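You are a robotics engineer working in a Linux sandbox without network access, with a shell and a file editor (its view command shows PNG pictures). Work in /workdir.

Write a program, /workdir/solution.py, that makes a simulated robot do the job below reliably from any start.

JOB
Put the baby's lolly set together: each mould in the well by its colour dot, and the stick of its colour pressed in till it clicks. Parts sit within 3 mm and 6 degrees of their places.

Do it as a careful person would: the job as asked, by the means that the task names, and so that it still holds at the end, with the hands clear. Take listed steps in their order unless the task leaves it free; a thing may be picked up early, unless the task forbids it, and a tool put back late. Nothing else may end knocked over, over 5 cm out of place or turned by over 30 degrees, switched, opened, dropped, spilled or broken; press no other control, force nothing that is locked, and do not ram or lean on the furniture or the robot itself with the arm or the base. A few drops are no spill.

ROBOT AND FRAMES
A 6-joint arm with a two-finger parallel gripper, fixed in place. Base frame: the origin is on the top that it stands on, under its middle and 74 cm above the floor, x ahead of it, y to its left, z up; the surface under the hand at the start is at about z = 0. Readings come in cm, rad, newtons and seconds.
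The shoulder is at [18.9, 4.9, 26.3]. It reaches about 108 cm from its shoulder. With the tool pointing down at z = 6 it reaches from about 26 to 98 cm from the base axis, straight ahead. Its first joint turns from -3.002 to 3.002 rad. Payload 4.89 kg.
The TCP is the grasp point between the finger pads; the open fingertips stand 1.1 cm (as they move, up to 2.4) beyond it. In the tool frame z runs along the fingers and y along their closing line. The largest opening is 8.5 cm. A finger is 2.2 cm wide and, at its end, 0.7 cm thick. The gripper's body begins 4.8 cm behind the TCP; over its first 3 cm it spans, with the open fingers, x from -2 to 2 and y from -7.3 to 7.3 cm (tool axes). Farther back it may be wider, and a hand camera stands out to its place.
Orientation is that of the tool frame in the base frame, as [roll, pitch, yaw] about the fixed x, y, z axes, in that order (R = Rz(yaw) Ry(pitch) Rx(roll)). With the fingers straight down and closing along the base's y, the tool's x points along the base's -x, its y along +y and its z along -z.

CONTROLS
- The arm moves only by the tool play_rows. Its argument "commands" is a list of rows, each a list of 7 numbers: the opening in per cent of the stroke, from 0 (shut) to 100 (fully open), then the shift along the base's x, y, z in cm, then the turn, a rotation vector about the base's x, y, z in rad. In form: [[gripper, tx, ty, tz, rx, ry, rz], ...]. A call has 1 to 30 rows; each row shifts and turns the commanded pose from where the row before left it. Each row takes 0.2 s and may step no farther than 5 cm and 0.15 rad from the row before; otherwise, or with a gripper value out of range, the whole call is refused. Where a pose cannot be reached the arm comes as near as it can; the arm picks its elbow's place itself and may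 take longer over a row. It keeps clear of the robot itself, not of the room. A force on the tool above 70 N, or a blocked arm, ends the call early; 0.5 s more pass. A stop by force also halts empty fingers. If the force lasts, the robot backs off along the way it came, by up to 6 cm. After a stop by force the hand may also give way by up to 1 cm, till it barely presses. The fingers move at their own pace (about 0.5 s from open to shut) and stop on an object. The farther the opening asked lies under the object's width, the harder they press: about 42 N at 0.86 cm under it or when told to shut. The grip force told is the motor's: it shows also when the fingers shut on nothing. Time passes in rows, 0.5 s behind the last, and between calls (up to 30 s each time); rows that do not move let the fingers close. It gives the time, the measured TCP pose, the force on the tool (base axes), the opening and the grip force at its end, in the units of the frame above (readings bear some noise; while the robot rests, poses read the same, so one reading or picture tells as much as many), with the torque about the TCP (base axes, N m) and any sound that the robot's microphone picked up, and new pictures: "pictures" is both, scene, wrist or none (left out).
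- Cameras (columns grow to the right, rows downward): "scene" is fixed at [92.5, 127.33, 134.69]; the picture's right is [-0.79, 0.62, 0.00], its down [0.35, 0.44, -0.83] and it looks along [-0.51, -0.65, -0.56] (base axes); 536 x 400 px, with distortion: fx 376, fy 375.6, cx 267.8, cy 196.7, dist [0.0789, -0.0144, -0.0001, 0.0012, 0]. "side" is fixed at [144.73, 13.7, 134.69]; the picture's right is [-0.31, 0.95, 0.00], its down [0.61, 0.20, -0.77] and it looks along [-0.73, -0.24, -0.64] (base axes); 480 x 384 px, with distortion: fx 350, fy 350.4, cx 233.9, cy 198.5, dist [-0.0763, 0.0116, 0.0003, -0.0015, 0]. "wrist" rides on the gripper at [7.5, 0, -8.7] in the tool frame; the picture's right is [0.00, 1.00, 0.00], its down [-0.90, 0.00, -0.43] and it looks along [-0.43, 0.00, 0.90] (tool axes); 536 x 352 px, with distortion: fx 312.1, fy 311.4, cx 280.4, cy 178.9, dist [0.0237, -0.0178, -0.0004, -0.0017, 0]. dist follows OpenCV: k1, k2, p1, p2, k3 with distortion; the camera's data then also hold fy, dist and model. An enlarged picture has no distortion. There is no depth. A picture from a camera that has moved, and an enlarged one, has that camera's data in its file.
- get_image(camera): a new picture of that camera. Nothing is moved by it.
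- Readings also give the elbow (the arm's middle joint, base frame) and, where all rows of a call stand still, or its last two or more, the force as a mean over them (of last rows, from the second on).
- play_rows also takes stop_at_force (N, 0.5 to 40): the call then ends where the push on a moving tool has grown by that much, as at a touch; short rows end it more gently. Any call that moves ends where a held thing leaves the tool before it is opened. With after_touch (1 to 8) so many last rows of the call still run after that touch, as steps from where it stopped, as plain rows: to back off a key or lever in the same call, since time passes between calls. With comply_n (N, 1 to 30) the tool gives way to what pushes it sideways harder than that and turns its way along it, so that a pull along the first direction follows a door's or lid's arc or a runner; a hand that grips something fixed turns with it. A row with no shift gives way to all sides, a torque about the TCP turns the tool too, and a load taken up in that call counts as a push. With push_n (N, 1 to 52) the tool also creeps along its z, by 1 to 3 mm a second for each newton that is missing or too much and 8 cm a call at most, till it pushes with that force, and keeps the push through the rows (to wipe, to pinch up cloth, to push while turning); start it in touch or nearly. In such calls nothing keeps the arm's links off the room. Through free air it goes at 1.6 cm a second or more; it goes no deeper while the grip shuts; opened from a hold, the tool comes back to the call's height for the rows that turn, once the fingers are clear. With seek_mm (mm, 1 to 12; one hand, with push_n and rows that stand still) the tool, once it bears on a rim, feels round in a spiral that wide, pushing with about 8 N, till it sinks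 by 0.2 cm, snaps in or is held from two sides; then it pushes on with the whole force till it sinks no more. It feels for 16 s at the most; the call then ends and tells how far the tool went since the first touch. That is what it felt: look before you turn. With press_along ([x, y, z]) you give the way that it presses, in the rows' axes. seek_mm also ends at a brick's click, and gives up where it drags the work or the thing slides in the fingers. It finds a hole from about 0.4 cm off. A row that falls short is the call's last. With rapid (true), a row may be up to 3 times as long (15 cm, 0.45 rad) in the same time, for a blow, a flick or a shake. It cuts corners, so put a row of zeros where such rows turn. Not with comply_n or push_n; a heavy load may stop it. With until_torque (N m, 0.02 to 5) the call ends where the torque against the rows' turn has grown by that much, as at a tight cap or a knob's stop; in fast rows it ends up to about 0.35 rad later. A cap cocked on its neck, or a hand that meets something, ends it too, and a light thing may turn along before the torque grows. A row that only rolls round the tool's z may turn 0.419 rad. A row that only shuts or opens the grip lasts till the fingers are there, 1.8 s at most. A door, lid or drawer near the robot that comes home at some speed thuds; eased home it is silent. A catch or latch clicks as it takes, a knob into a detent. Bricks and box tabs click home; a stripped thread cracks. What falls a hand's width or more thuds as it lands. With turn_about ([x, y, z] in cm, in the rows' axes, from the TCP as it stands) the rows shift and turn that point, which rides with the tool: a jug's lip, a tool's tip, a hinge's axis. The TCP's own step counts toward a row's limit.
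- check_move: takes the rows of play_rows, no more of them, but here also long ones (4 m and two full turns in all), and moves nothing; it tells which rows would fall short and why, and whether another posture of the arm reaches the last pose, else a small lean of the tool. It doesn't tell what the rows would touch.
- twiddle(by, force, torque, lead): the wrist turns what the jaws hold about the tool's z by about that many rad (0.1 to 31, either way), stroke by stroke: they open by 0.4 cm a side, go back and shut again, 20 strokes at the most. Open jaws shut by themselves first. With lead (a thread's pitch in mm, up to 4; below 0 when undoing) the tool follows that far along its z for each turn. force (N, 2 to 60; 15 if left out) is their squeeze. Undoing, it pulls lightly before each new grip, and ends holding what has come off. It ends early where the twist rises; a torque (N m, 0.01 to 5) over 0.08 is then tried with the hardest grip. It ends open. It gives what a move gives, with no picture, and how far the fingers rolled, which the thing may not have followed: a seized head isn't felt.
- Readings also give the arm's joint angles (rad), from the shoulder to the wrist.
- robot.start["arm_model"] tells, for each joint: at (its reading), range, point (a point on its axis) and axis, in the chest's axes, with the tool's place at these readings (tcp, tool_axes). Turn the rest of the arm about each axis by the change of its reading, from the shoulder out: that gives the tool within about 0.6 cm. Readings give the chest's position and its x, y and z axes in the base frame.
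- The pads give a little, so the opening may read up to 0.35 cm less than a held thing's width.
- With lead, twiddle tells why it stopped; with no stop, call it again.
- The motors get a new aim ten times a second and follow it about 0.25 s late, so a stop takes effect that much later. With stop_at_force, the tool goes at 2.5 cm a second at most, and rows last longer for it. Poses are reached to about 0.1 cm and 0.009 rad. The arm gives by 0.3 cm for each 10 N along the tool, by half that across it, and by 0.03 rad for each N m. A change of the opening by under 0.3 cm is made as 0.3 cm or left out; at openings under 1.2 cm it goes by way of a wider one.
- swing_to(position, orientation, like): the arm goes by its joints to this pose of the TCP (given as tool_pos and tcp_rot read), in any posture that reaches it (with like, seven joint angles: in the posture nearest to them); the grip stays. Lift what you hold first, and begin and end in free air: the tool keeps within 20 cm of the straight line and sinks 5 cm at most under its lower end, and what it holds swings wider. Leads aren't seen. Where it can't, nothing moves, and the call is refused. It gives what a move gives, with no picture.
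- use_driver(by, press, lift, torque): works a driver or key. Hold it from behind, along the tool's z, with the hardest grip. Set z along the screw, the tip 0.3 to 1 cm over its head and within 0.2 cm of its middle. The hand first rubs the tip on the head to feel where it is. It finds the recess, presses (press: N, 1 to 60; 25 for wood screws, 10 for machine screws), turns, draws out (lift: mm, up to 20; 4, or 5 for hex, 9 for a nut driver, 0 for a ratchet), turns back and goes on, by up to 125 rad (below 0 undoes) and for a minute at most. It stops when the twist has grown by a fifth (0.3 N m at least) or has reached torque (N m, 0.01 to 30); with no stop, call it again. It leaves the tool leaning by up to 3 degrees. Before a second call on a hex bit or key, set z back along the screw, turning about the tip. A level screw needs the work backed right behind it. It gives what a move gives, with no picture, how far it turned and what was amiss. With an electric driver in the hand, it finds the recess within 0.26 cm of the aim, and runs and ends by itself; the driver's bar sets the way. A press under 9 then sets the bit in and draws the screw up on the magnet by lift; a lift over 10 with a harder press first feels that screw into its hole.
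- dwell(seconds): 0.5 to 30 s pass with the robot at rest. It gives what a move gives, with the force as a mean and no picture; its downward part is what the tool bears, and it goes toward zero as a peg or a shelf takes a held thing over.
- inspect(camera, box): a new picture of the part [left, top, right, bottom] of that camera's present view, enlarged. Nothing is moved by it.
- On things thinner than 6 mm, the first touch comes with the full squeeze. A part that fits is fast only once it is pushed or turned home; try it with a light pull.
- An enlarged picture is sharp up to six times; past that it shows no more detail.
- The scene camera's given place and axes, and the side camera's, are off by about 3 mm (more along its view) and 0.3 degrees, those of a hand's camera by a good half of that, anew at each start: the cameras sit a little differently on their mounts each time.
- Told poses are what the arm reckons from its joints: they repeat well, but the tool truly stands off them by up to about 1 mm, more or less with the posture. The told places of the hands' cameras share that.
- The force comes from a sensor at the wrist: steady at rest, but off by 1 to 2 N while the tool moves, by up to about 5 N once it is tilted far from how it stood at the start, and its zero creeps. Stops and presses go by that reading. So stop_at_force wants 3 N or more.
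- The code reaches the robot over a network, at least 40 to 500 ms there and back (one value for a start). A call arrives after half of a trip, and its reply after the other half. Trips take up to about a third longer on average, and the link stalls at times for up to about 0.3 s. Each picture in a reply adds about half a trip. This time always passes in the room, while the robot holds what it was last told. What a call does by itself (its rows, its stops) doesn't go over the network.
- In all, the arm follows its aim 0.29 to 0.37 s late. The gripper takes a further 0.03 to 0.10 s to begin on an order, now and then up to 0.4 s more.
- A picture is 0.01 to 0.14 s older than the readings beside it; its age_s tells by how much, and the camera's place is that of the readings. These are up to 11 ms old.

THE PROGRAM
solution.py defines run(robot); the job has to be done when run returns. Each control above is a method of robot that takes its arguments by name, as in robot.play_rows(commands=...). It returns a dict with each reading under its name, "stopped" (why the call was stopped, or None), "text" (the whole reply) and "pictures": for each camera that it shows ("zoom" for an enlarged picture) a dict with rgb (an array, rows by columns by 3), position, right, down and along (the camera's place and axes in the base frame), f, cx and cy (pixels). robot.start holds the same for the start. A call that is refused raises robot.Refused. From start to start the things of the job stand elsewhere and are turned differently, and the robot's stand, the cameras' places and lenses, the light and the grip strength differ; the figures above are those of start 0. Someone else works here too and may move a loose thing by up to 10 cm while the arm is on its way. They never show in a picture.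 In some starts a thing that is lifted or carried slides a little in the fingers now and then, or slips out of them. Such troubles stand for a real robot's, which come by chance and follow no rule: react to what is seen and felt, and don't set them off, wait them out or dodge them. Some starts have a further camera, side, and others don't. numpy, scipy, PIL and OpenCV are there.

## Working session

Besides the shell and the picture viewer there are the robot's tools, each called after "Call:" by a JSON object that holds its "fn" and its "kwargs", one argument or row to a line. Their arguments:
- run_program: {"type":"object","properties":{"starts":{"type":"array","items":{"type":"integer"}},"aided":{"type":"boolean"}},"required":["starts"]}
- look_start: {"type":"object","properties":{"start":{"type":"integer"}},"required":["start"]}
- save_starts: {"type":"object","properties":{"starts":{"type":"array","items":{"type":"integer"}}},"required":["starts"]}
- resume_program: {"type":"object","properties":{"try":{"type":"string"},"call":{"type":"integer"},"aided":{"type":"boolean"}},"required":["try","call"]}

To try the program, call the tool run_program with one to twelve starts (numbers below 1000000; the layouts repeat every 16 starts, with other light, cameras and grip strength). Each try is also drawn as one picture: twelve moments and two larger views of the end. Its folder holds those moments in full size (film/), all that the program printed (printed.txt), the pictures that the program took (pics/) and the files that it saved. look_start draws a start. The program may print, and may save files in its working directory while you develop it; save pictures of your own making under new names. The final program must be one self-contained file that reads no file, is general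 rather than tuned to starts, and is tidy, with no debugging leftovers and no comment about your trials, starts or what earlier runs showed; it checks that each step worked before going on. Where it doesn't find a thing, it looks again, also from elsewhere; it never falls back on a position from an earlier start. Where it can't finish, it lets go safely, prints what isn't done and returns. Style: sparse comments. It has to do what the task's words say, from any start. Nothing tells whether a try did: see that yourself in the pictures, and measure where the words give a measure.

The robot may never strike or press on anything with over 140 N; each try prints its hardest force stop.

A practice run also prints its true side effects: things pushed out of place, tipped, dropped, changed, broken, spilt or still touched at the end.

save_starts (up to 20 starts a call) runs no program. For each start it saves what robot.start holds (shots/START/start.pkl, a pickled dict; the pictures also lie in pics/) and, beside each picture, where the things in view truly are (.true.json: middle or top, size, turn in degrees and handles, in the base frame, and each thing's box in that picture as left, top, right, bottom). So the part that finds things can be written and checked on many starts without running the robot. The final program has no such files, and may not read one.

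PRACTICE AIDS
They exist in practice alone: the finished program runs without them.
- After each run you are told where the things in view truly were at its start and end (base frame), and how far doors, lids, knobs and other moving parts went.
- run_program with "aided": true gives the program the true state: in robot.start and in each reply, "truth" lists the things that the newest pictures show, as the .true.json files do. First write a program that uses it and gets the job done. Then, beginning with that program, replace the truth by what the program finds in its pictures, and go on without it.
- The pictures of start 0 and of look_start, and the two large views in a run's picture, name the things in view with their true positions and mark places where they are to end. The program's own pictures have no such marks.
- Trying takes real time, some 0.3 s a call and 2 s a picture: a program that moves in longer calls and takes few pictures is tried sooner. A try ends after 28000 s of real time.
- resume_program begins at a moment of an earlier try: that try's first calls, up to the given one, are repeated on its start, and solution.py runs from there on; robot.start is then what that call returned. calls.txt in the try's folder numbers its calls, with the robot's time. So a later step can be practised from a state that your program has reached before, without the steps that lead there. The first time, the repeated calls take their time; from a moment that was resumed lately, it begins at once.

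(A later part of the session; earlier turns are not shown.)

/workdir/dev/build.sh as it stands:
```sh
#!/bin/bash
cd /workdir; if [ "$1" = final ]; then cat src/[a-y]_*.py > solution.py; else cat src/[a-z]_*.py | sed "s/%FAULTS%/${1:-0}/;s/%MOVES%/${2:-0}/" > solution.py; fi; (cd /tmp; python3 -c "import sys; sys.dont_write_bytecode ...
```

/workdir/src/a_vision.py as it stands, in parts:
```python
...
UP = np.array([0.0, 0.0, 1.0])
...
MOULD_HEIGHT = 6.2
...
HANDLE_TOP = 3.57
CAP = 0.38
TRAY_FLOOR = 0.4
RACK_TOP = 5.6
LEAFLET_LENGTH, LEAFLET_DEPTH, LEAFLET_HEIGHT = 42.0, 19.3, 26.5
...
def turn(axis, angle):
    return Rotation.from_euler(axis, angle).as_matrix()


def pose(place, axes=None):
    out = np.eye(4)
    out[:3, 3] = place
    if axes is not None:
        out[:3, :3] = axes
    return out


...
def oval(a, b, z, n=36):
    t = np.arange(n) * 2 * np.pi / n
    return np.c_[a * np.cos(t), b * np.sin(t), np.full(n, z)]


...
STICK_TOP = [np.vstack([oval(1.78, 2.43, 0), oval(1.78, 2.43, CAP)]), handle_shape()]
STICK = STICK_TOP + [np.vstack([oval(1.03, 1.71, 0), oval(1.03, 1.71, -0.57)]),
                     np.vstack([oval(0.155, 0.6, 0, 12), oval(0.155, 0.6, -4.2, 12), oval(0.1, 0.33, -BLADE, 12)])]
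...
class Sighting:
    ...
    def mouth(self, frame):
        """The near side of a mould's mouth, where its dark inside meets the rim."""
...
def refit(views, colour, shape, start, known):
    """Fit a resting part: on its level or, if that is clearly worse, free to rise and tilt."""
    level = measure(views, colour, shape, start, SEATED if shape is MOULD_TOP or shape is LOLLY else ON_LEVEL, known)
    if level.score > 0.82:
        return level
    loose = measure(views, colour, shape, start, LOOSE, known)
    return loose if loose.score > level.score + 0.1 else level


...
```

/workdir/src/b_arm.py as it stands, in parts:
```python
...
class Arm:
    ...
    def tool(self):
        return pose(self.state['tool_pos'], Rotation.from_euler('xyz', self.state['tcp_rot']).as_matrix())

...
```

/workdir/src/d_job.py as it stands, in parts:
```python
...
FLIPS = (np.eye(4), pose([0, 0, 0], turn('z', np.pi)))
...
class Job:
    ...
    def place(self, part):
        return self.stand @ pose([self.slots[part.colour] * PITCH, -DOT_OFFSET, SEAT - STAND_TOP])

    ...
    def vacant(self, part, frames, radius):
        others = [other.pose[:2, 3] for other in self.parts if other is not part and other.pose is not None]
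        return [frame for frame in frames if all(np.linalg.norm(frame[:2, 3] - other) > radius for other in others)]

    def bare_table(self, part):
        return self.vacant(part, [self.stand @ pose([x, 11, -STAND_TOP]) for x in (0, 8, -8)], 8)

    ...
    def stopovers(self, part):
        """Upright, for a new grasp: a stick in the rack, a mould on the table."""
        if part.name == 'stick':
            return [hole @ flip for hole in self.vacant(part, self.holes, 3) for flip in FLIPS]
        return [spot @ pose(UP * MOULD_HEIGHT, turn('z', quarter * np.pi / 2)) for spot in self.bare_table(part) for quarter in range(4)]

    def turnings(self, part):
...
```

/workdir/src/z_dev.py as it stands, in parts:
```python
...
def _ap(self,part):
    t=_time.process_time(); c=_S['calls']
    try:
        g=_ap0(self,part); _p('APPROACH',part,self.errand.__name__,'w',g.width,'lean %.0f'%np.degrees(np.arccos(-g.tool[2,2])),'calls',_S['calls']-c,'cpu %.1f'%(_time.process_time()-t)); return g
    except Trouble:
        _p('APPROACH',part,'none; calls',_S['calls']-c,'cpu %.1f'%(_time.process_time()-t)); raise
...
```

```bash
cd /workdir; for s in 2001 0 2 3; do echo == $s; grep -E "DROP|APPROACH|!!!!|MOVED|SLID" runs/020_start$s/trace.txt | grep -v "homes w .* calls [0-9] " | cut -c1-150 | awk '{k=$2$3$4$5; if(k!=p1&&k!=p2)print; p2=p1; p1=k}' | head -24; done
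```

```text
== 2001
 102.3 DROP red stick 0.76
 102.3 !!!! red stick: the red stick slipped out
 147.5 APPROACH red stick turnings w 2.6 lean 105 calls 12 cpu 0.3
 529.6 APPROACH yellow stick homes w 1.2 lean 32 calls 18 cpu 0.4
 588.5    SLID green mould [0.00 -0.00 3.50] -> [0.04 0.06 3.09] true tilt 5 thought 6
 694.7 APPROACH blue stick homes w 2.6 lean 25 calls 16 cpu 0.3
 712.1 DROP blue stick 0.61
 712.1 !!!! blue stick: the blue stick slipped out
 750.6 APPROACH blue stick none; calls 25 cpu 2.6
 750.6 !!!! blue stick: there is no room to grasp the blue stick
 875.1    SLID purple stick [1.18 0.00 3.69] -> [1.36 0.02 4.20] true tilt 27 thought 31
 881.5    SLID purple stick [1.36 0.02 4.20] -> [1.23 -0.00 4.51] true tilt 8 thought 0
 883.4    SLID purple stick [1.23 -0.00 4.51] -> [1.29 0.01 4.96] true tilt 2 thought 0
 918.0 APPROACH red stick stopovers w 2.6 lean 70 calls 14 cpu 0.8
 998.1 APPROACH red stick homes w 2.6 lean 25 calls 58 cpu 0.9
1046.5 APPROACH blue stick turnings w 2.6 lean 90 calls 15 cpu 1.8
1604.1 !!!! Not done: blue stick
== 0
  77.4    SLID red mould [0.00 0.00 3.50] -> [-0.03 0.00 3.12] true tilt 6 thought 6
 114.4 APPROACH red stick homes w 1.2 lean 25 calls 17 cpu 0.3
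 223.6    SLID yellow stick [1.18 0.00 3.69] -> [1.19 -0.02 4.20] true tilt 27 thought 31
 365.0    MOVED purple lolly mould [77.0, -25.5, 3.5] -170.0 0 -> [77.7, -25.1, 3.5] -156.0 0
 368.5 DROP blue mould 0.18
 368.5 !!!! blue mould: the blue mould slipped out
 388.1 APPROACH blue mould none; calls 0 cpu 1.9
 388.1 !!!! blue mould: there is no room to grasp the blue mould
 577.6 APPROACH blue mould stopovers w 4.0 lean 55 calls 21 cpu 0.4
 590.4 !!!! blue mould: the blue mould slipped out
 736.7 DROP blue stick 0.49
 736.7 !!!! blue stick: the blue stick slipped out
 791.5 APPROACH blue stick stopovers w 2.6 lean 62 calls 21 cpu 0.6
 844.4 APPROACH blue stick homes w 1.2 lean 25 calls 17 cpu 0.4
 893.8 !!!! The lolly set is put together.
== 2
 228.3 DROP green mould 0.33
 228.3 !!!! green mould: the green mould slipped out
 258.1 APPROACH green mould stopovers w 4.0 lean 32 calls 5 cpu 0.2
 397.3 DROP blue mould 0.51
 397.3 !!!! blue mould: the blue mould slipped out
 566.0 !!!! The lolly set is put together.
== 3
  86.5 DROP red mould 0.39
  86.5 !!!! red mould: the red mould slipped out
 129.1 APPROACH red mould stopovers w 4.0 lean 48 calls 5 cpu 0.2
 226.8 APPROACH red stick homes w 1.2 lean 25 calls 17 cpu 0.4
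 449.3 DROP green stick 0.82
 449.3 !!!! green stick: the green stick slipped out
 469.6 APPROACH green stick none; calls 0 cpu 0.1
 469.6 !!!! green stick: there is no room to grasp the green stick
 799.3 !!!! Not done: green stick
```

```bash
cd /workdir; for s in 2001 0 3; do echo == $s; n=$(grep -n 'APPROACH.*none' runs/020_start$s/trace.txt | head -1 | cut -d: -f1); m=$(head -$n runs/020_start$s/trace.txt | grep -n DROP | tail -1 | cut -d: -f1); sed -n "$m,${n}p" runs/020_start$s/trace.txt | grep -E "find|check|LOOK" | cut -c1-190 | head -16; done
```

```text
== 2001
 715.9 #699 LOOK v106 around<seek drift [0.00 -0.02 -0.03] bearing 33 slant 6
 719.4 #702 LOOK v107 around<seek drift [0.00 0.01 0.00] bearing 113 slant 6
 722.7 #705 LOOK v108 around<seek drift [0.04 0.01 -0.03] bearing 182 slant 14
 726.4 #708 LOOK v109 around<seek drift [0.03 -0.00 -0.02] bearing 262 slant 6
 726.4      find blue stick 0.99 [45.00 -10.42 1.88] yaw -98.3 tilt 108.9 | err [0.00 -0.02 -0.02] yaw -0.3 true tilt 109
 726.4      find blue stick 0.97 [45.00 -10.41 1.90] yaw -98.3 tilt 109.0 | err [0.00 -0.01 0.00] yaw -0.3 true tilt 109
 726.4      find blue stick 0.97 [45.00 -10.42 1.90] yaw -98.4 tilt 108.9 | err [0.00 -0.02 -0.00] yaw -0.4 true tilt 109
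 726.4      find blue stick 0.97 [45.00 -10.41 1.90] yaw -98.4 tilt 108.9 | err [0.00 -0.01 0.00] yaw -0.4 true tilt 109
 726.4      fit finds<sort_out blue stick score 0.20 [38.77 4.82 6.49] yaw 21.2 tilt 0.0 | err [-6.23 15.22 4.59] yaw -60.8 true tilt 109 moved [0.713 0.512]
 726.4      fit finds<sort_out blue stick score 0.62 [38.58 3.99 4.76] yaw 51.0 tilt 5.0 | err [-6.42 14.39 2.86] yaw -31.0 true tilt 109 moved [1.756 0.088]
 750.6 #725 check landing<approach 10 would fall short: row 8, 9, 10 (row 8: the arm would meet the robot's body; short by 5.4 cm and 0.0 rad; another posture of the arm reaches the last pos
 750.6 #726 check landing<approach 9 would fall short: row 7, 8, 9 (row 7: the arm would meet the robot's body; short by 2.8 cm and 0.0 rad; no clear posture reaches the last pose from here;
 750.6 #732 check landing<approach 14 would fall short: row 12, 13, 14 (row 12: the arm would meet the robot's body; short by 5.3 cm and 0.0 rad; another posture of the arm reaches the last 
 750.6 #733 check landing<approach 14 would fall short: row 12, 13, 14 (row 12: the arm would meet the robot's body; short by 2.6 cm and 0.0 rad; no clear posture reaches the last pose from 
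== 0
 375.3 #252 LOOK v054 around<seek drift [-0.02 0.03 -0.02] bearing 9 slant 6
 379.5 #255 LOOK v055 around<seek drift [0.00 -0.01 -0.00] bearing 89 slant 6
 383.6 #258 LOOK v056 around<seek drift [-0.02 0.03 -0.01] bearing 158 slant 14
 388.1 #261 LOOK v057 around<seek drift [-0.00 -0.01 -0.00] bearing 238 slant 6
 388.1      find blue mould 1.00 [75.34 -29.90 1.60] yaw 30.4 tilt 88.2 | err [0.04 0.00 -0.00] yaw -0.6 true tilt 88
 388.1      find blue mould 1.00 [75.34 -29.90 1.60] yaw 31.4 tilt 88.1 | err [0.04 0.00 -0.00] yaw 0.4 true tilt 88
 388.1      find blue mould 1.00 [75.34 -29.90 1.60] yaw 31.4 tilt 88.1 | err [0.04 0.00 -0.00] yaw 0.4 true tilt 88
 388.1      find blue mould 1.00 [75.34 -29.90 1.60] yaw 31.4 tilt 88.1 | err [0.04 0.00 -0.00] yaw 0.4 true tilt 88
 388.1      fit finds<sort_out blue mould score 0.00 [40.91 -24.24 3.90] yaw -0.0 tilt 0.0 | err [-34.39 5.66 2.30] yaw -31.0 true tilt 88 moved [0.000 0.000]
 388.1      fit finds<sort_out blue mould score 0.00 [40.91 -24.24 3.90] yaw -0.0 tilt 0.0 | err [-34.39 5.66 2.30] yaw -31.0 true tilt 88 moved [0.000 0.000]
== 3
 456.2 #280 LOOK v060 around<seek drift [0.04 0.02 -0.03] bearing 8 slant 6
 460.6 #283 LOOK v061 around<seek drift [0.02 0.02 0.03] bearing 89 slant 6
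 464.9 #286 LOOK v062 around<seek drift [-0.00 0.01 -0.01] bearing 157 slant 14
 469.6 #289 LOOK v063 around<seek drift [-0.00 0.00 0.01] bearing 237 slant 6
 469.6      find green stick 0.99 [41.24 -33.16 1.88] yaw 0.4 tilt 108.9 | err [-0.06 -0.06 -0.02] yaw 0.4 true tilt 109
 469.6      find green stick 0.99 [41.24 -33.16 1.88] yaw 0.4 tilt 108.9 | err [-0.06 -0.06 -0.02] yaw 0.4 true tilt 109
 469.6      find green stick 0.99 [41.22 -33.17 1.85] yaw 4.1 tilt 109.3 | err [-0.08 -0.07 -0.05] yaw 4.1 true tilt 109
 469.6      find green stick 0.98 [41.23 -33.16 1.88] yaw 1.5 tilt 109.4 | err [-0.07 -0.06 -0.02] yaw 1.5 true tilt 109
 469.6      fit finds<sort_out green stick score 0.20 [48.99 -19.47 6.48] yaw 11.2 tilt 0.0 | err [7.69 13.63 4.58] yaw 11.2 true tilt 109 moved [0.723 0.146]
 469.6      fit finds<sort_out green stick score 0.70 [49.33 -19.95 4.52] yaw 21.1 tilt 1.7 | err [8.03 13.15 2.62] yaw 21.1 true tilt 109 moved [1.988 0.039]
```

```bash
cd /workdir; awk '$1>126 && $1<215' runs/020_start2001/trace.txt | grep -v "find\|stand True" | cut -c1-200 | head -48; echo; awk '$1>577 && $1<625' runs/020_start0/trace.txt | grep -v "stand True" | cut -c1-200 | head -30
```

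```text
 142.7 #93 _follow<open_for 3 [42.61 0.08 25.37] F [0.1 0.3 -0.6] M [-0.04 0.00 0.00] w 4.2 0.0 j7 -2.049 
 142.7 #101 check landing<approach 9 would fall short: row 7, 8, 9 (row 7: the arm would meet the robot's body; short by 4.6 cm and 0.0 rad; no clear posture reaches the last pose from here; it does w
 147.5 #104 _follow<approach 16 [56.39 4.99 12.53] F [-0.4 -0.1 -0.1] M [0.01 -0.06 0.01] w 4.2 0.0 j7 -0.077 
 147.5 APPROACH red stick turnings w 2.6 lean 105 calls 12 cpu 0.3
 147.5 #105 LOOK v026 pick<handle drift [-0.00 0.02 -0.04] bearing 175 slant 4
 147.5      fit remeasure<pick red stick score 1.00 [52.97 5.30 1.84] yaw 175.0 tilt 109.0 | err [0.07 -0.10 -0.06] yaw -0.0 true tilt 109 moved [0.038 0.005]
 150.7 #106 _follow<pick 12 [56.04 5.04 7.13] F [-0.2 -0.1 -0.4] M [0.00 -0.01 0.01] w 4.2 0.0 j7 -0.077 
 150.7 #107 LOOK v027 pick<handle drift [0.03 0.00 0.03] bearing 175 slant 4
 150.7      fit remeasure<pick red stick score 1.00 [52.97 5.32 1.85] yaw 175.0 tilt 108.9 | err [0.07 -0.08 -0.05] yaw -0.0 true tilt 109 moved [0.023 0.000]
 153.5 #108 _follow<pick 10 [55.69 5.03 2.61] F [-0.2 0.0 0.1] M [-0.01 -0.01 0.02] w 4.2 0.0 j7 -0.079 
 153.5 #109 LOOK v028 pick<handle drift [0.00 -0.04 0.00] bearing 175 slant 4
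 153.5      fit remeasure<pick red stick score 1.00 [52.98 5.31 1.87] yaw 174.9 tilt 108.9 | err [0.08 -0.09 -0.03] yaw -0.1 true tilt 109 moved [0.035 0.001]
 154.5 #110 _follow<pick 1 [55.69 5.02 2.61] F [-0.2 -0.2 -0.3] M [0.03 -0.02 0.01] w 4.2 0.0 j7 -0.079 
 156.6 #111 _follow<clasp 3 [55.69 5.02 2.61] F [-0.2 0.2 -0.1] M [-0.02 -0.04 0.01] w 2.6 26.4 j7 -0.079 
 159.0 #112 _follow<handle 9 [55.65 5.05 15.20] F [-0.1 0.2 -0.6] M [-0.05 -0.03 -0.01] w 2.6 26.4 j7 -0.079 
 159.0 #113 check landing<hover 9 would fall short: row 7, 8, 9 (row 7: the arm would meet the robot's body; short by 4.8 cm and 0.0 rad; no clear posture reaches the last pose from here; it does with
 161.7 #116 _follow<travel 9 [32.79 19.33 15.18] F [0.0 -0.1 -0.3] M [0.00 0.00 0.00] w 2.6 26.6 j7 -0.4 
 161.7 #117 LOOK v029 hover<park drift [-0.01 -0.03 -0.04] bearing 216 slant 4
 161.7      fit check_grip<hover red stick score 1.00 [30.56 17.70 14.50] yaw -144.9 tilt 108.7 | err [0.06 0.00 -0.00] yaw -0.9 true tilt 109 slide [0.05 -0.02 -0.09 0.00 0.00 0.00]
 162.8 #118 _follow<park 1 [32.78 19.35 15.28] F [0.1 -0.6 -0.4] M [0.07 0.03 0.01] w 2.6 26.6 j7 -0.398 
 169.4 #119 _follow<lower 30 [32.82 19.39 3.59] F [-0.1 0.0 -0.3] M [-0.01 0.00 0.02] w 2.6 26.5 j7 -0.398 
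 170.9 #120 _follow<lower 3 [32.85 19.40 2.60] F [-0.1 0.1 -0.7] M [-0.02 0.01 0.02] w 2.6 26.5 j7 -0.396 stopped in row 3: the force on the tool changed by as much as was asked; the commanded pose no
 172.4 #121 _follow<release 3 [32.85 19.41 2.61] F [0.1 0.3 -0.5] M [-0.06 0.02 0.03] w 3.28 0.0 j7 -0.391 
 174.0 #122 _follow<release 5 [33.18 19.66 9.60] F [0.2 0.1 -0.9] M [-0.05 0.04 0.00] w 3.28 0.1 j7 -0.386 
 175.6 #123 _follow<open_for 3 [33.20 19.64 9.59] F [-0.1 0.0 -0.7] M [-0.02 0.00 0.01] w 4.2 0.0 j7 -0.387 
 180.2 #143 _follow<approach 9 [38.37 23.43 10.57] F [0.1 -0.5 -1.1] M [-0.04 0.16 0.01] w 4.2 0.0 j7 -0.19 
 180.2 APPROACH red stick turnings w 2.6 lean 70 calls 21 cpu 0.9
 180.2 #144 LOOK v030 pick<handle drift [-0.04 0.01 -0.03] bearing 216 slant 39
 180.2      fit remeasure<pick red stick score 1.00 [30.57 17.70 1.84] yaw -144.3 tilt 108.9 | err [-0.03 -0.10 -0.06] yaw -0.3 true tilt 109 moved [0.148 0.002]
 183.4 #145 _follow<pick 12 [35.61 21.29 6.19] F [0.5 -0.8 -0.7] M [-0.01 0.18 -0.03] w 4.2 0.1 j7 -0.206 
 183.4 #146 LOOK v031 pick<handle drift [0.01 -0.02 -0.01] bearing 216 slant 39
 183.4      fit remeasure<pick red stick score 1.00 [30.59 17.74 1.87] yaw -144.3 tilt 108.9 | err [-0.01 -0.06 -0.03] yaw -0.3 true tilt 109 moved [0.051 0.001]
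 186.0 #147 _follow<pick 9 [33.29 19.64 2.74] F [0.1 -0.8 -0.7] M [0.01 0.14 -0.03] w 4.2 0.2 j7 -0.218 
 186.0 #148 LOOK v032 pick<handle drift [-0.03 -0.04 0.01] bearing 216 slant 39
 186.0      fit remeasure<pick red stick score 1.00 [30.62 17.76 1.86] yaw -144.3 tilt 108.9 | err [0.02 -0.04 -0.04] yaw -0.3 true tilt 109 moved [0.039 0.001]
 187.0 #149 _follow<pick 1 [33.32 19.76 2.75] F [0.4 -1.1 -0.8] M [0.04 0.16 -0.06] w 4.2 0.0 j7 -0.216 
 188.7 #150 _follow<clasp 3 [33.31 19.75 2.74] F [0.1 -1.2 -1.0] M [0.04 0.15 -0.05] w 2.6 21.6 j7 -0.223 
 191.3 #151 _follow<handle 9 [33.35 19.72 15.33] F [0.4 -1.0 -1.4] M [0.00 0.21 -0.06] w 2.6 22.1 j7 -0.223 
 192.7 #154 _follow<travel 3 [33.34 19.73 15.31] F [0.4 -1.5 -1.1] M [0.05 0.19 -0.10] w 2.6 21.6 j7 -0.223 
 192.7 #155 LOOK v033 hover<park drift [-0.00 -0.01 -0.01] bearing 216 slant 39
 192.7      stand False 2 [41.87 9.07 3.60] 50.47 shift [0.000 0.000 0.000] mount [0.07 0.05 -0.32]
 192.7      fit check_grip<hover red stick score 1.00 [30.63 17.75 14.45] yaw -144.8 tilt 109.3 | err [0.03 -0.05 -0.05] yaw -0.8 true tilt 109 slide [-0.00 -0.02 -0.01 -0.00 0.01 0.00]
 193.8 #156 _follow<park 1 [33.34 19.74 15.31] F [0.2 -1.4 -0.9] M [0.05 0.16 -0.09] w 2.6 21.3 j7 -0.218 
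 200.5 #157 _follow<lower 30 [33.35 19.75 3.67] F [0.5 -1.0 -0.8] M [0.01 0.17 -0.05] w 2.6 21.6 j7 -0.216 
 202.0 #158 _follow<lower 3 [33.33 19.75 2.72] F [1.1 -1.1 -0.3] M [0.04 0.21 -0.08] w 2.6 21.6 j7 -0.216 stopped in row 3: the force on the tool changed by as much as was asked; the commanded pose no
 203.4 #159 _follow<release 3 [33.33 19.75 2.72] F [0.6 -0.9 -0.7] M [0.01 0.18 -0.04] w 3.32 0.1 j7 -0.216 
 205.1 #160 _follow<release 5 [36.89 22.36 8.20] F [0.0 -1.1 -1.1] M [-0.01 0.15 -0.06] w 3.32 0.1 j7 -0.197 
 206.7 #161 _follow<open_for 3 [36.89 22.35 8.18] F [0.0 -1.2 -1.2] M [0.01 0.14 -0.06] w 4.2 0.0 j7 -0.197 

 577.6 #375 _follow<approach 19 [82.40 -25.38 11.50] F [-0.4 0.0 1.0] M [0.01 -0.11 -0.05] w 5.61 0.1 j7 -0.803 
 577.6 APPROACH blue mould stopovers w 4.0 lean 55 calls 21 cpu 0.4
 577.6 #376 LOOK v077 pick<handle drift [-0.02 0.02 0.00] bearing 211 slant 33
 577.6      fit remeasure<pick blue mould score 1.00 [75.29 -29.93 1.46] yaw 180.0 tilt 87.8 | err [-0.01 -0.03 -0.14] yaw -31.0 true tilt 88 moved [0.106 0.001]
 581.5 #377 _follow<pick 12 [79.88 -27.09 6.73] F [-0.2 0.6 0.7] M [-0.05 -0.05 -0.02] w 5.61 0.2 j7 -0.833 
 581.5 #378 LOOK v078 pick<handle drift [-0.00 -0.01 -0.04] bearing 211 slant 33
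 581.5      fit remeasure<pick blue mould score 1.00 [75.30 -29.93 1.53] yaw 179.9 tilt 87.8 | err [-0.00 -0.03 -0.07] yaw -31.1 true tilt 88 moved [0.074 0.001]
 584.7 #379 _follow<pick 9 [77.83 -28.39 3.13] F [-0.2 0.4 0.8] M [-0.04 -0.07 -0.03] w 5.61 0.1 j7 -0.853 
 584.7 #380 LOOK v079 pick<handle drift [-0.01 0.00 0.03] bearing 210 slant 32
 584.7      fit remeasure<pick blue mould score 1.00 [75.35 -29.92 1.61] yaw -180.0 tilt 87.8 | err [0.05 -0.02 0.01] yaw -31.0 true tilt 88 moved [0.100 0.001]
 586.3 #381 _follow<pick 1 [77.86 -28.40 3.12] F [0.0 0.3 0.4] M [-0.05 0.00 -0.05] w 5.61 0.1 j7 -0.857 
 588.3 #382 _follow<clasp 3 [77.87 -28.40 3.12] F [0.1 0.4 0.7] M [-0.04 -0.01 -0.04] w 3.96 20.1 j7 -0.857 
 590.4 #383 _follow<handle 9 [77.85 -28.36 11.83] F [-0.2 0.0 -0.4] M [-0.06 0.03 -0.08] w 3.63 0.0 j7 -0.853 stopped in row 7: the held thing left the tool; the commanded pose is now the measured one
 590.4 !!!! blue mould: the blue mould slipped out
 591.5 #384 _follow<withdraw 1 [78.16 -28.18 12.36] F [-0.6 -0.5 0.9] M [0.07 -0.11 -0.07] w 3.63 0.0 j7 -0.848 
 592.9 #385 _follow<withdraw 2 [78.14 -28.18 15.07] F [-0.2 0.2 0.4] M [-0.04 -0.02 -0.06] w 3.63 0.0 j7 -0.85 
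 600.1 #387 _follow<around 29 [83.18 -27.15 25.30] F [-0.3 -0.3 0.0] M [0.04 -0.05 -0.02] w 1.43 0.0 j7 2.436 
 600.1 #388 LOOK v080 around<seek drift [-0.02 -0.01 -0.02] bearing 13 slant 6
 604.4 #390 _follow<around 13 [77.57 -22.87 25.30] F [0.1 -0.4 0.0] M [0.07 0.02 0.00] w 1.43 0.1 j7 1.058 
 604.4 #391 LOOK v081 around<seek drift [0.01 0.01 -0.02] bearing 93 slant 6
 608.5 #393 _follow<around 12 [81.22 -29.45 25.73] F [-1.1 0.1 0.5] M [-0.05 -0.16 -0.04] w 1.43 0.1 j7 -0.202 
 608.5 #394 LOOK v082 around<seek drift [0.01 0.01 0.03] bearing 162 slant 14
 613.0 #396 _follow<around 14 [75.29 -33.19 25.34] F [-0.7 0.1 0.6] M [-0.01 -0.08 -0.01] w 1.43 0.0 j7 -1.738 
 613.0 #397 LOOK v083 around<seek drift [0.01 0.01 0.00] bearing 242 slant 6
 613.0      find blue mould 0.99 [77.06 -28.80 1.58] yaw 41.4 tilt 88.2 | err [0.06 0.10 -0.02] yaw 0.4 true tilt 88
 613.0      find blue mould 0.99 [77.06 -28.80 1.58] yaw 42.5 tilt 88.1 | err [0.06 0.10 -0.02] yaw 1.5 true tilt 88
 613.0      find blue mould 0.99 [77.06 -28.80 1.58] yaw 42.5 tilt 88.1 | err [0.06 0.10 -0.02] yaw 1.5 true tilt 88
 613.0      find blue mould 0.99 [77.06 -28.80 1.58] yaw 42.5 tilt 88.1 | err [0.06 0.10 -0.02] yaw 1.5 true tilt 88
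 613.0      fit finds<sort_out blue mould score 0.00 [40.89 -24.23 3.90] yaw -0.0 tilt 0.0 | err [-36.11 4.67 2.30] yaw -41.0 true tilt 88 moved [0.000 0.000]
 613.0      fit finds<sort_out blue mould score 0.00 [40.89 -24.23 3.90] yaw -0.0 tilt 0.0 | err [-36.11 4.67 2.30] yaw -41.0 true tilt 88 moved [0.000 0.000]
```

```bash
cd /workdir; python3 - <<'E'
def edit(p,pairs):
    s=open(p).read()
    for a,b in pairs:
        assert s.count(a)==1,(a,s.count(a)); s=s.replace(a,b)
    open(p,'w').write(s)
edit('src/a_vision.py',[("return loose if loose.score > level.score + 0.1 else level","return loose if loose.score > level.score + 0.1 and loose.pose[2, 3] > start[2, 3] - 0.5 else level"),
("CAP = 0.38\n","CAP = 0.38\nPLUG = 0.57\n"),("oval(1.03, 1.71, -0.57)","oval(1.03, 1.71, -PLUG)")])
edit('src/d_job.py',[('''        """Upright, for a new grasp: a stick in the rack, a mould on the table."""
        if part.name == 'stick':
            return [hole @ flip for hole in self.vacant(part, self.holes, 3) for flip in FLIPS]
        return [spot @ pose(UP * MOULD_HEIGHT, turn('z', quarter * np.pi / 2)) for spot in self.bare_table(part) for quarter in range(4)]
''','''        """Upright, for a new grasp: a mould on the table, a stick in the rack or across its mould's mouth."""
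        if part.name == 'mould':
            sites = [spot @ pose(UP * MOULD_HEIGHT, turn('z', yaw)) for spot in self.bare_table(part) for yaw in (0, np.pi / 2)]
        else:
            sites = self.vacant(part, self.holes, 3)
            sites += [self.place(part) @ pose(UP * PLUG, turn('z', yaw)) for yaw in np.radians((50, 90, 130))]
        return [site @ flip for site in sites for flip in FLIPS]
''')])
edit('src/z_dev.py',[("np.arccos(-g.tool[2,2])","np.arccos(np.clip(-g.tool[2,2],-1,1))")])
E
dev/build.sh 2 1
```

```text
1430 solution.py
```

Call:
{"fn": "run_program", "kwargs": {
  "starts": [2001,9,4,5,6,7],
  "aided": true
}}

```text
start 2001: the program ran to its end; ended at 1356 s after 1025 calls; force stops 0; side effects: none; picture: runs/021_start2001/film.png
truly, at the start (base frame, cm): lolly stand middle [41.8, 9.1, 1.8], turned -130.0 degrees; red lolly mould middle [75.8, 26.1, 3.5], turned -143.0 degrees; yellow lolly mould middle [61.6, 26.6, 3.5], turned -143.0 degrees; green lolly mould middle [70.3, 33.3, 3.5], turned -143.0 degrees; blue lolly mould middle [67.0, 19.5, 3.5], turned -143.0 degrees; purple lolly mould middle [68.7, 26.4, 3.5], turned -143.0 degrees; red lolly stick middle [34.0, -25.5, 5.1], turned -42.0 degrees; yellow lolly stick middle [22.0, -14.6, 5.1], turned -42.0 degrees; green lolly stick middle [30.0, -21.9, 5.1], turned -42.0 degrees; blue lolly stick middle [18.0, -11.0, 5.1], turned -42.0 degrees; purple lolly stick middle [26.0, -18.3, 5.1], turned -42.0 degrees; cream stick tray middle [26.0, -18.3, 2.8], turned -132.0 degrees; leaflet middle [63.3, -12.3, 13.3], turned -135.0 degrees
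truly, at the end (base frame, cm): lolly stand middle [41.8, 9.1, 1.8], turned -130.0 degrees; red lolly mould middle [49.1, 16.6, 4.8], turned -128.0 degrees; yellow lolly mould middle [30.9, 18.1, 3.1], turned 51.0 degrees; green lolly mould middle [42.4, 8.7, 3.9], turned -128.0 degrees; blue lolly mould middle [38.7, 4.1, 3.9], turned -129.0 degrees; purple lolly mould middle [35.1, -0.3, 3.9], turned -129.0 degrees; red lolly stick middle [46.8, 13.7, 4.7], turned 142.0 degrees; yellow lolly stick middle [22.0, -14.7, 5.1], turned -42.0 degrees; green lolly stick middle [42.4, 8.7, 6.5], turned -129.0 degrees; blue lolly stick middle [47.0, -12.9, 2.1], turned 164.0 degrees; purple lolly stick middle [35.1, -0.4, 6.6], turned -130.0 degrees; cream mould tray middle [68.7, 26.4, 0.7], turned -143.0 degrees; leaflet middle [63.3, -12.3, 13.3], turned -135.0 degrees; cream stick tray middle [26.0, -18.3, 2.8], turned -132.0 degrees
97 s (call 78): red stick: the red stick slipped out
208 s (call 157): red stick: the red stick has moved
232 s (call 180): red stick: the arm was stopped
276 s (call 209): red stick: the red stick has moved
287 s (call 220): red stick: the red stick is not where it was
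322 s (call 242): red stick: the red stick has moved
352 s (call 280): yellow mould: the arm was stopped
482 s (call 373): believed group moved by 7.6, -0.03 at green mould
487 s (call 379): green mould: the green mould is not where it was
561 s (call 417): green mould: the mould did not go into its well
763 s (call 569): blue stick: the blue stick slipped out
777 s (call 583): blue stick: there is no room to grasp the blue stick
899 s (call 666): red stick: the red stick is not where it was
950 s (call 702): red stick: the red stick is not in sight
1206 s (call 909): yellow mould: the arm was stopped
1332 s (call 1002): blue stick: there is no room to grasp the blue stick
1354 s (call 1023): red mould: the red mould is not where it was
1356 s (call 1025): Not done: red mould, red stick, yellow mould, yellow stick, blue stick

start 9: the program ran to its end; ended at 772 s after 530 calls; force stops 0; side effects: none; picture: runs/021_start9/film.png
truly, at the start (base frame, cm): lolly stand middle [44.6, 6.4, 1.8], turned -135.0 degrees; red lolly mould middle [73.6, 26.2, 3.5], turned -135.0 degrees; yellow lolly mould middle [59.4, 24.8, 3.5], turned -135.0 degrees; green lolly mould middle [67.2, 32.6, 3.5], turned -135.0 degrees; blue lolly mould middle [65.8, 18.4, 3.5], turned -135.0 degrees; purple lolly mould middle [66.5, 25.5, 3.5], turned -135.0 degrees; red lolly stick middle [34.4, -25.0, 5.1], turned -52.0 degrees; yellow lolly stick middle [24.3, -12.3, 5.1], turned -52.0 degrees; green lolly stick middle [31.0, -20.8, 5.1], turned -52.0 degrees; blue lolly stick middle [20.9, -8.1, 5.1], turned -52.0 degrees; purple lolly stick middle [27.7, -16.6, 5.1], turned -52.0 degrees; cream mould tray middle [66.5, 25.5, 0.7], turned -135.0 degrees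; leaflet middle [63.7, -12.2, 13.3], turned -135.0 degrees
truly, at the end (base frame, cm): lolly stand middle [44.6, 6.4, 1.8], turned -135.0 degrees; red lolly mould middle [53.4, 14.1, 3.9], turned -134.0 degrees; yellow lolly mould middle [49.2, 10.0, 3.9], turned -134.0 degrees; green lolly mould middle [45.2, 5.9, 3.9], turned -135.0 degrees; blue lolly mould middle [41.1, 1.8, 3.9], turned -135.0 degrees; purple lolly mould middle [36.9, -2.4, 3.9], turned -135.0 degrees; red lolly stick middle [53.3, 14.2, 6.5], turned -135.0 degrees; yellow lolly stick middle [49.2, 10.0, 6.5], turned 46.0 degrees; green lolly stick middle [45.2, 5.9, 6.6], turned -135.0 degrees; blue lolly stick middle [41.1, 1.8, 6.5], turned 46.0 degrees; purple lolly stick middle [36.9, -2.3, 6.5], turned -135.0 degrees; leaflet middle [63.7, -12.2, 13.3], turned -135.0 degrees; cream stick tray middle [27.6, -16.5, 2.8], turned -142.0 degrees; cream mould tray middle [66.5, 25.5, 0.7], turned -135.0 degrees
106 s (call 77): red stick: the red stick slipped out
315 s (call 220): believed group moved by 6.3, 0.27 at green stick
321 s (call 226): green stick: the green stick is not where it was
425 s (call 291): blue mould: the blue mould slipped out
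597 s (call 411): blue stick: the blue stick is not where it was
772 s (call 530): The lolly set is put together.

start 4: the program ran to its end; ended at 810 s after 677 calls; force stops 0; side effects: none; picture: runs/021_start4/film.png
truly, at the start (base frame, cm): lolly stand middle [47.5, -20.7, 1.8], turned 159.0 degrees; red lolly mould middle [82.0, -31.4, 3.5], turned 180.0 degrees; yellow lolly mould middle [71.0, -22.3, 3.5], turned 180.0 degrees; green lolly mould middle [82.0, -22.4, 3.5], turned 180.0 degrees; blue lolly mould middle [71.0, -31.3, 3.5], turned 180.0 degrees; purple lolly mould middle [76.5, -26.9, 3.5], turned 180.0 degrees; red lolly stick middle [18.1, -38.7, 5.1], turned -91.0 degrees; yellow lolly stick middle [18.5, -22.5, 5.1], turned -91.0 degrees; green lolly stick middle [18.3, -33.3, 5.1], turned -91.0 degrees; blue lolly stick middle [18.6, -17.1, 5.1], turned -91.0 degrees; purple lolly stick middle [18.4, -27.9, 5.1], turned -91.0 degrees; leaflet middle [46.7, -50.0, 13.3], turned 180.0 degrees; cream stick tray middle [18.4, -27.9, 2.8], turned 179.0 degrees
truly, at the end (base frame, cm): lolly stand middle [47.5, -20.7, 1.8], turned 159.0 degrees; red lolly mould middle [58.1, -25.6, 3.9], turned 159.0 degrees; yellow lolly mould middle [52.6, -23.5, 3.9], turned 159.0 degrees; green lolly mould middle [47.2, -21.4, 3.9], turned 160.0 degrees; blue lolly mould middle [41.8, -19.3, 3.9], turned 160.0 degrees; purple lolly mould middle [36.3, -17.3, 3.9], turned 160.0 degrees; red lolly stick middle [58.1, -25.5, 6.5], turned 159.0 degrees; yellow lolly stick middle [52.6, -23.4, 6.5], turned -21.0 degrees; green lolly stick middle [47.3, -21.3, 6.5], turned -21.0 degrees; blue lolly stick middle [41.8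, -19.3, 6.5], turned -21.0 degrees; purple lolly stick middle [36.4, -17.2, 6.5], turned -21.0 degrees; leaflet middle [46.7, -50.0, 13.3], turned 180.0 degrees; cream mould tray middle [76.5, -26.9, 0.7], turned 180.0 degrees; cream stick tray middle [18.3, -27.9, 2.8], turned 179.0 degrees; toy xylophone middle [46.7, -16.9, -23.8], turned 180.0 degrees
158 s (call 133): yellow mould: the yellow mould slipped out
277 s (call 213): yellow stick: the yellow stick slipped out
321 s (call 246): yellow stick: the arm was stopped
520 s (call 431): believed one moved by 8.2, -0.08 at blue stick
526 s (call 437): blue stick: the blue stick is not where it was
810 s (call 677): The lolly set is put together.

start 5: the program ran to its end; ended at 1660 s after 1317 calls; force stops 0; side effects: none; picture: runs/021_start5/film.png
truly, at the start (base frame, cm): lolly stand middle [46.1, -22.0, 1.8], turned 178.0 degrees; red lolly mould middle [83.8, -31.7, 3.5], turned 170.0 degrees; yellow lolly mould middle [74.4, -21.0, 3.5], turned 170.0 degrees; green lolly mould middle [85.3, -22.8, 3.5], turned 170.0 degrees; blue lolly mould middle [72.9, -29.8, 3.5], turned 170.0 degrees; purple lolly mould middle [79.1, -26.3, 3.5], turned 170.0 degrees; red lolly stick middle [16.7, -38.2, 5.1], turned -98.0 degrees; yellow lolly stick middle [19.0, -22.2, 5.1], turned -98.0 degrees; green lolly stick middle [17.5, -32.9, 5.1], turned -98.0 degrees; blue lolly stick middle [19.8, -16.8, 5.1], turned -98.0 degrees; purple lolly stick middle [18.3, -27.5, 5.1], turned -98.0 degrees; leaflet middle [46.7, -50.0, 13.3], turned 180.0 degrees; cream stick tray middle [18.3, -27.5, 2.8], turned 172.0 degrees
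truly, at the end (base frame, cm): lolly stand middle [46.1, -22.0, 1.8], turned 178.0 degrees; red lolly mould middle [57.6, -23.3, 3.9], turned 178.0 degrees; yellow lolly mould middle [51.9, -23.0, 3.9], turned 178.0 degrees; green lolly mould middle [46.1, -22.8, 3.9], turned 178.0 degrees; blue lolly mould middle [40.3, -22.6, 3.9], turned 178.0 degrees; purple lolly mould middle [50.1, -10.8, 1.2], turned 86.0 degrees; red lolly stick middle [57.6, -23.2, 6.6], turned -2.0 degrees; yellow lolly stick middle [51.9, -22.9, 6.6], turned -2.0 degrees; green lolly stick middle [46.1, -22.8, 6.5], turned -2.0 degrees; blue lolly stick middle [40.5, -16.7, 4.0], turned 79.0 degrees; purple lolly stick middle [18.2, -27.6, 5.1], turned -98.0 degrees
159 s (call 127): yellow mould: the yellow mould slipped out
326 s (call 244): green mould: the green mould slipped out
506 s (call 376): believed stand moved by 5.5, -0.23 at blue stick
579 s (call 443): blue stick: the dots are not in sight
693 s (call 554): blue stick: the blue stick slipped out
764 s (call 603): blue stick: the blue stick is not where it was
823 s (call 639): blue stick: the blue stick is not in sight
974 s (call 755): purple mould: the dots are not in sight
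1398 s (call 1137): review: the dots are not in sight
1400 s (call 1139): blue stick: there is no room to grasp the blue stick
1426 s (call 1169): blue stick: the blue stick is not in sight
1475 s (call 1199): blue stick: the blue stick is not where it was
1534 s (call 1235): blue stick: the blue stick is not in sight
1544 s (call 1237): purple mould: there is no room to grasp the purple mould
1658 s (call 1315): review: the dots are not in sight
1660 s (call 1317): Not done: blue stick, purple mould, purple stick

start 6: the program ran to its end; ended at 733 s after 510 calls; force stops 0; side effects: none; picture: runs/021_start6/film.png
truly, at the start (base frame, cm): lolly stand middle [46.7, -23.5, 1.8], turned 180.0 degrees; red lolly mould middle [82.8, -30.5, 3.5], turned -176.0 degrees; yellow lolly mould middle [71.2, -22.4, 3.5], turned -176.0 degrees; green lolly mould middle [82.1, -21.5, 3.5], turned -176.0 degrees; blue lolly mould middle [71.9, -31.3, 3.5], turned -176.0 degrees; purple lolly mould middle [77.0, -26.4, 3.5], turned -176.0 degrees; red lolly stick middle [17.8, -37.9, 5.1], turned -90.0 degrees; yellow lolly stick middle [17.8, -21.7, 5.1], turned -90.0 degrees; green lolly stick middle [17.8, -32.5, 5.1], turned -90.0 degrees; blue lolly stick middle [17.8, -16.3, 5.1], turned -90.0 degrees; purple lolly stick middle [17.8, -27.1, 5.1], turned -90.0 degrees; leaflet middle [46.7, -50.0, 13.3], turned 180.0 degrees; cream stick tray middle [17.8, -27.1, 2.8], turned -180.0 degrees
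truly, at the end (base frame, cm): lolly stand middle [46.7, -23.5, 1.8], turned -180.0 degrees; red lolly mould middle [78.7, -21.3, 1.6], turned -125.0 degrees; yellow lolly mould middle [73.8, -21.1, 1.6], turned -131.0 degrees; green lolly mould middle [46.6, -24.3, 3.9], turned -179.0 degrees; blue lolly mould middle [40.9, -24.2, 3.9], turned 179.0 degrees; purple lolly mould middle [35.2, -24.3, 3.9], turned 180.0 degrees; yellow lolly stick middle [17.8, -21.7, 5.1], turned -90.0 degrees; green lolly stick middle [46.6, -24.3, 6.5], turned 0.0 degrees; blue lolly stick middle [41.6, -37.1, 1.9], turned -5.0 degrees; purple lolly stick middle [35.2, -24.3, 6.6], turned 0.0 degrees; leaflet middle [46.7, -50.0, 13.3], turned 180.0 degrees; cream stick tray middle [17.8, -27.1, 2.8], turned -180.0 degrees; cream mould tray middle [76.7, -27.3, 0.7], turned -175.0 degrees
61 s (call 51): red mould: the red mould slipped out
77 s (call 65): red mould: there is no room to grasp the red mould
133 s (call 94): yellow mould: the yellow mould is not where it was
149 s (call 108): yellow mould: there is no room to grasp the yellow mould
329 s (call 241): blue stick: the blue stick slipped out
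344 s (call 255): blue stick: there is no room to grasp the blue stick
430 s (call 305): believed group moved by 6.4, -0.04 at purple stick
439 s (call 315): purple stick: the purple stick is not where it was
546 s (call 380): red mould: the arm was stopped
639 s (call 457): yellow mould: there is no room to grasp the yellow mould
684 s (call 482): blue stick: there is no room to grasp the blue stick
733 s (call 510): Not done: red mould, red stick, yellow mould, yellow stick, blue stick

start 7: the program ran to its end; ended at 1219 s after 882 calls; force stops 0; side effects: none; picture: runs/021_start7/film.png
truly, at the start (base frame, cm): lolly stand middle [46.5, -22.7, 1.8], turned -179.0 degrees; red lolly mould middle [83.1, -31.4, 3.5], turned -176.0 degrees; yellow lolly mould middle [71.4, -23.2, 3.5], turned -176.0 degrees; green lolly mould middle [82.4, -22.4, 3.5], turned -176.0 degrees; blue lolly mould middle [72.1, -32.2, 3.5], turned -176.0 degrees; purple lolly mould middle [77.2, -27.3, 3.5], turned -176.0 degrees; red lolly stick middle [19.7, -38.8, 5.1], turned -90.0 degrees; yellow lolly stick middle [19.7, -22.6, 5.1], turned -90.0 degrees; green lolly stick middle [19.7, -33.4, 5.1], turned -90.0 degrees; blue lolly stick middle [19.7, -17.2, 5.1], turned -90.0 degrees; purple lolly stick middle [19.7, -28.0, 5.1], turned -90.0 degrees; cream stick tray middle [19.7, -28.0, 2.8], turned 180.0 degrees; leaflet middle [46.7, -50.0, 13.3], turned 180.0 degrees; cream mould tray middle [77.2, -27.3, 0.7], turned -176.0 degrees
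truly, at the end (base frame, cm): lolly stand middle [46.5, -22.7, 1.8], turned -179.0 degrees; red lolly mould middle [58.2, -23.2, 3.9], turned -178.0 degrees; yellow lolly mould middle [52.2, -23.4, 3.9], turned -179.0 degrees; green lolly mould middle [46.6, -23.5, 3.9], turned -177.0 degrees; blue lolly mould middle [40.8, -23.6, 3.9], turned -178.0 degrees; purple lolly mould middle [35.0, -23.8, 3.9], turned -178.0 degrees; red lolly stick middle [58.2, -23.2, 6.5], turned 2.0 degrees; yellow lolly stick middle [52.1, -21.3, 8.8], turned -3.0 degrees; green lolly stick middle [46.6, -23.5, 6.5], turned 2.0 degrees; blue lolly stick middle [40.8, -23.6, 6.5], turned 2.0 degrees; purple lolly stick middle [35.0, -23.8, 6.5], turned 2.0 degrees; leaflet middle [46.7, -50.0, 13.3], turned 180.0 degrees; cream mould tray middle [77.2, -27.3, 0.7], turned -176.0 degrees; cream stick tray middle [19.6, -28.0, 2.8], turned 180.0 degrees; toy xylophone middle [46.7, -16.9, -23.8], turned 180.0 degrees
196 s (call 160): yellow stick: the yellow stick slipped out
248 s (call 196): yellow stick: the yellow stick is not in sight
286 s (call 231): yellow stick: the yellow stick is not where it was
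497 s (call 378): green mould: the green mould slipped out
590 s (call 441): believed one moved by 6.6, -0.16 at green stick
596 s (call 447): green stick: the green stick is not where it was
854 s (call 638): yellow stick: the yellow stick is not where it was
1217 s (call 880): yellow mould: the yellow mould is not in its place
1220 s (call 882): Not done: yellow mould, yellow stick
```

```bash
cd /workdir; awk '$1>175 && $1<235' runs/021_start2001/trace.txt | grep -E "fit|LOOK|!!!|MOVED|APPROACH|stopped" | cut -c1-185 | head -30; echo; awk '$1>262 && $1<325' runs/021_start4/trace.txt | grep -E "fit rem|!!!|MOVED|APPROACH|stopped|DROP" | cut -c1-215 | head; cat dev/mont.py
```

```text
 175.3 #132 LOOK v031 pick<handle drift [-0.01 -0.05 0.04] bearing 216 slant 39
 175.3      fit remeasure<pick red stick score 1.00 [30.66 17.80 1.86] yaw -144.1 tilt 109.0 | err [0.06 -0.10 -0.04] yaw -0.1 true tilt 109 moved [0.035 0.001]
 177.9 #134 LOOK v032 pick<handle drift [0.03 0.00 0.01] bearing 216 slant 39
 177.9      fit remeasure<pick red stick score 1.00 [30.68 17.83 1.88] yaw -144.1 tilt 109.0 | err [0.08 -0.07 -0.02] yaw -0.1 true tilt 109 moved [0.038 0.000]
 187.6 #141 LOOK v033 hover<park drift [-0.01 -0.01 -0.00] bearing 140 slant 70
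 187.6      fit check_grip<hover red stick score 0.86 [49.83 17.51 15.81] yaw -39.6 tilt 1.7 | err [0.03 0.01 0.01] yaw 0.4 true tilt 1 slide [0.73 -0.02 0.30 0.00 0.03 -0.00]
 189.4 #145 LOOK v034 hover<park drift [-0.05 -0.04 0.01] bearing 140 slant 71
 189.4      fit check_grip<hover red stick score 0.91 [49.86 17.47 16.65] yaw -39.6 tilt 0.4 | err [0.06 -0.03 0.05] yaw 0.4 true tilt 1 slide [-0.06 0.02 0.06 0.00 -0.01 0.00]
 190.7    MOVED red lolly mould [49.9, 17.6, 3.9] -129.0 0 -> [49.9, 17.6, 4.3] -129.0 0
 195.9 #147 _follow<lower 30 [48.27 18.88 12.13] F [4.4 0.0 -1.0] M [-0.07 0.23 -0.42] w 2.6 21.4 j7 0.855 stopped in row 23: the force on the tool changed by as much as was asked; the 
 195.9    MOVED red lolly mould [49.9, 17.6, 4.3] -129.0 0 -> [49.9, 17.6, 3.9] -129.0 0
 204.8 APPROACH red stick homes w 1.2 lean 25 calls 5 cpu 0.2
 204.8 #155 LOOK v035 pick<handle drift [0.23 -0.24 -0.06] bearing 231 slant 25
 204.8      fit remeasure<pick red stick score 0.91 [50.24 18.26 7.42] yaw -43.0 tilt 0.1 | err [0.44 0.66 -0.68] yaw -3.0 true tilt 1 moved [0.878 0.060]
 207.9 #157 LOOK v036 pick<handle drift [0.14 -0.17 -0.10] bearing 227 slant 25
 207.9      fit remeasure<pick red stick score 1.00 [49.86 17.69 8.01] yaw -40.6 tilt 0.2 | err [0.06 0.09 -0.09] yaw -0.6 true tilt 1 moved [0.899 0.041]
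 207.9 !!!! red stick: the red stick has moved
 211.7 APPROACH red stick homes w 1.2 lean 25 calls 4 cpu 0.2
 211.7 #164 LOOK v037 pick<handle drift [0.12 -0.09 -0.03] bearing 229 slant 25
 211.7      fit remeasure<pick red stick score 1.00 [49.72 17.54 8.11] yaw -39.8 tilt 0.3 | err [-0.08 -0.06 0.01] yaw 0.2 true tilt 1 moved [0.230 0.014]
 214.7 #166 LOOK v038 pick<handle drift [0.07 -0.07 -0.04] bearing 230 slant 25
 214.7      fit remeasure<pick red stick score 1.00 [49.67 17.49 8.16] yaw -40.1 tilt 0.3 | err [-0.13 -0.11 0.06] yaw -0.1 true tilt 1 moved [0.091 0.006]
 217.3 #168 LOOK v039 pick<handle drift [0.10 -0.06 -0.01] bearing 230 slant 25
 217.3      fit remeasure<pick red stick score 1.00 [49.73 17.55 8.13] yaw -39.6 tilt 0.4 | err [-0.07 -0.05 0.03] yaw 0.4 true tilt 1 moved [0.090 0.010]
 219.7    MOVED red lolly mould [49.9, 17.6, 3.9] -129.0 0 -> [49.8, 17.6, 12.4] -129.0 0
 221.6    MOVED red lolly mould [49.8, 17.6, 12.4] -129.0 0 -> [42.1, 16.5, 12.5] 141.0 31
 225.3 #174 LOOK v040 see_stand<deliver drift [0.03 -0.01 -0.01] bearing 141 slant 6
 225.3    MOVED red lolly mould [42.1, 16.5, 12.5] 141.0 31 -> [50.0, 17.5, 12.4] 141.0 1
 227.7 #178 LOOK v041 hover<deliver drift [0.01 -0.01 -0.02] bearing 141 slant 25
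 227.7      fit check_grip<hover red stick score 0.28 [49.89 17.52 16.64] yaw -129.3 tilt 5.4 | err [-0.01 0.02 0.04] yaw -0.3 true tilt 0 slide [-0.07 0.03 -0.04 0.00 0.10 -0.00]

 263.8      fit remeasure<pick yellow stick score 1.00 [18.44 -22.48 4.95] yaw 88.6 tilt 0.1 | err [-0.06 0.02 -0.15] yaw -0.4 true tilt 0 moved [0.075 0.011]
 266.7      fit remeasure<pick yellow stick score 1.00 [18.48 -22.49 5.06] yaw 89.0 tilt 0.1 | err [-0.02 0.01 -0.04] yaw -0.0 true tilt 0 moved [0.109 0.006]
 277.0 DROP yellow stick 0.48
 277.0 !!!! yellow stick: the yellow stick slipped out
 314.5 APPROACH yellow stick turnings w 1.2 lean 90 calls 15 cpu 1.6
 314.5      fit remeasure<pick yellow stick score 1.00 [29.94 -29.79 2.45] yaw 84.1 tilt 109.5 | err [0.14 0.01 -0.15] yaw 0.1 true tilt 109 moved [0.131 0.002]
 317.9      fit remeasure<pick yellow stick score 1.00 [29.93 -29.79 2.49] yaw 84.2 tilt 109.5 | err [0.13 0.01 -0.11] yaw 0.2 true tilt 109 moved [0.048 0.001]
 320.7 #246 _follow<pick 9 [26.83 -29.45 3.11] F [-0.3 -0.9 1.1] M [0.11 0.05 0.08] w 2.8 0.0 j7 1.66 stopped in row 9: the force on the tool changed by as much as was asked; the commanded pose now lies on the row's
 320.7 !!!! yellow stick: the arm was stopped
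import sys,pickle
from PIL import Image
def load(f):
    if f.endswith('.pkl'):
        r=pickle.load(open(f,'rb')); return Image.fromarray(list(r['pictures'].values())[0]['rgb'])
    return Image.open(f).convert('RGB')
out,cols,scale=sys.argv[1],int(sys.argv[2]),float(sys.argv[3])
ims=[load(f) for f in sys.argv[4:]]
ims=[i.resize((int(i.size[0]*scale),int(i.size[1]*scale)),Image.LANCZOS) for i in ims]
W=max(i.size[0] for i in ims);H=max(i.size[1] for i in ims)
m=Image.new('RGB',(W*cols,H*((len(ims)+cols-1)//cols)))
for k,im in enumerate(ims): m.paste(im,((k%cols)*W,(k//cols)*H))
m.save(out)
```

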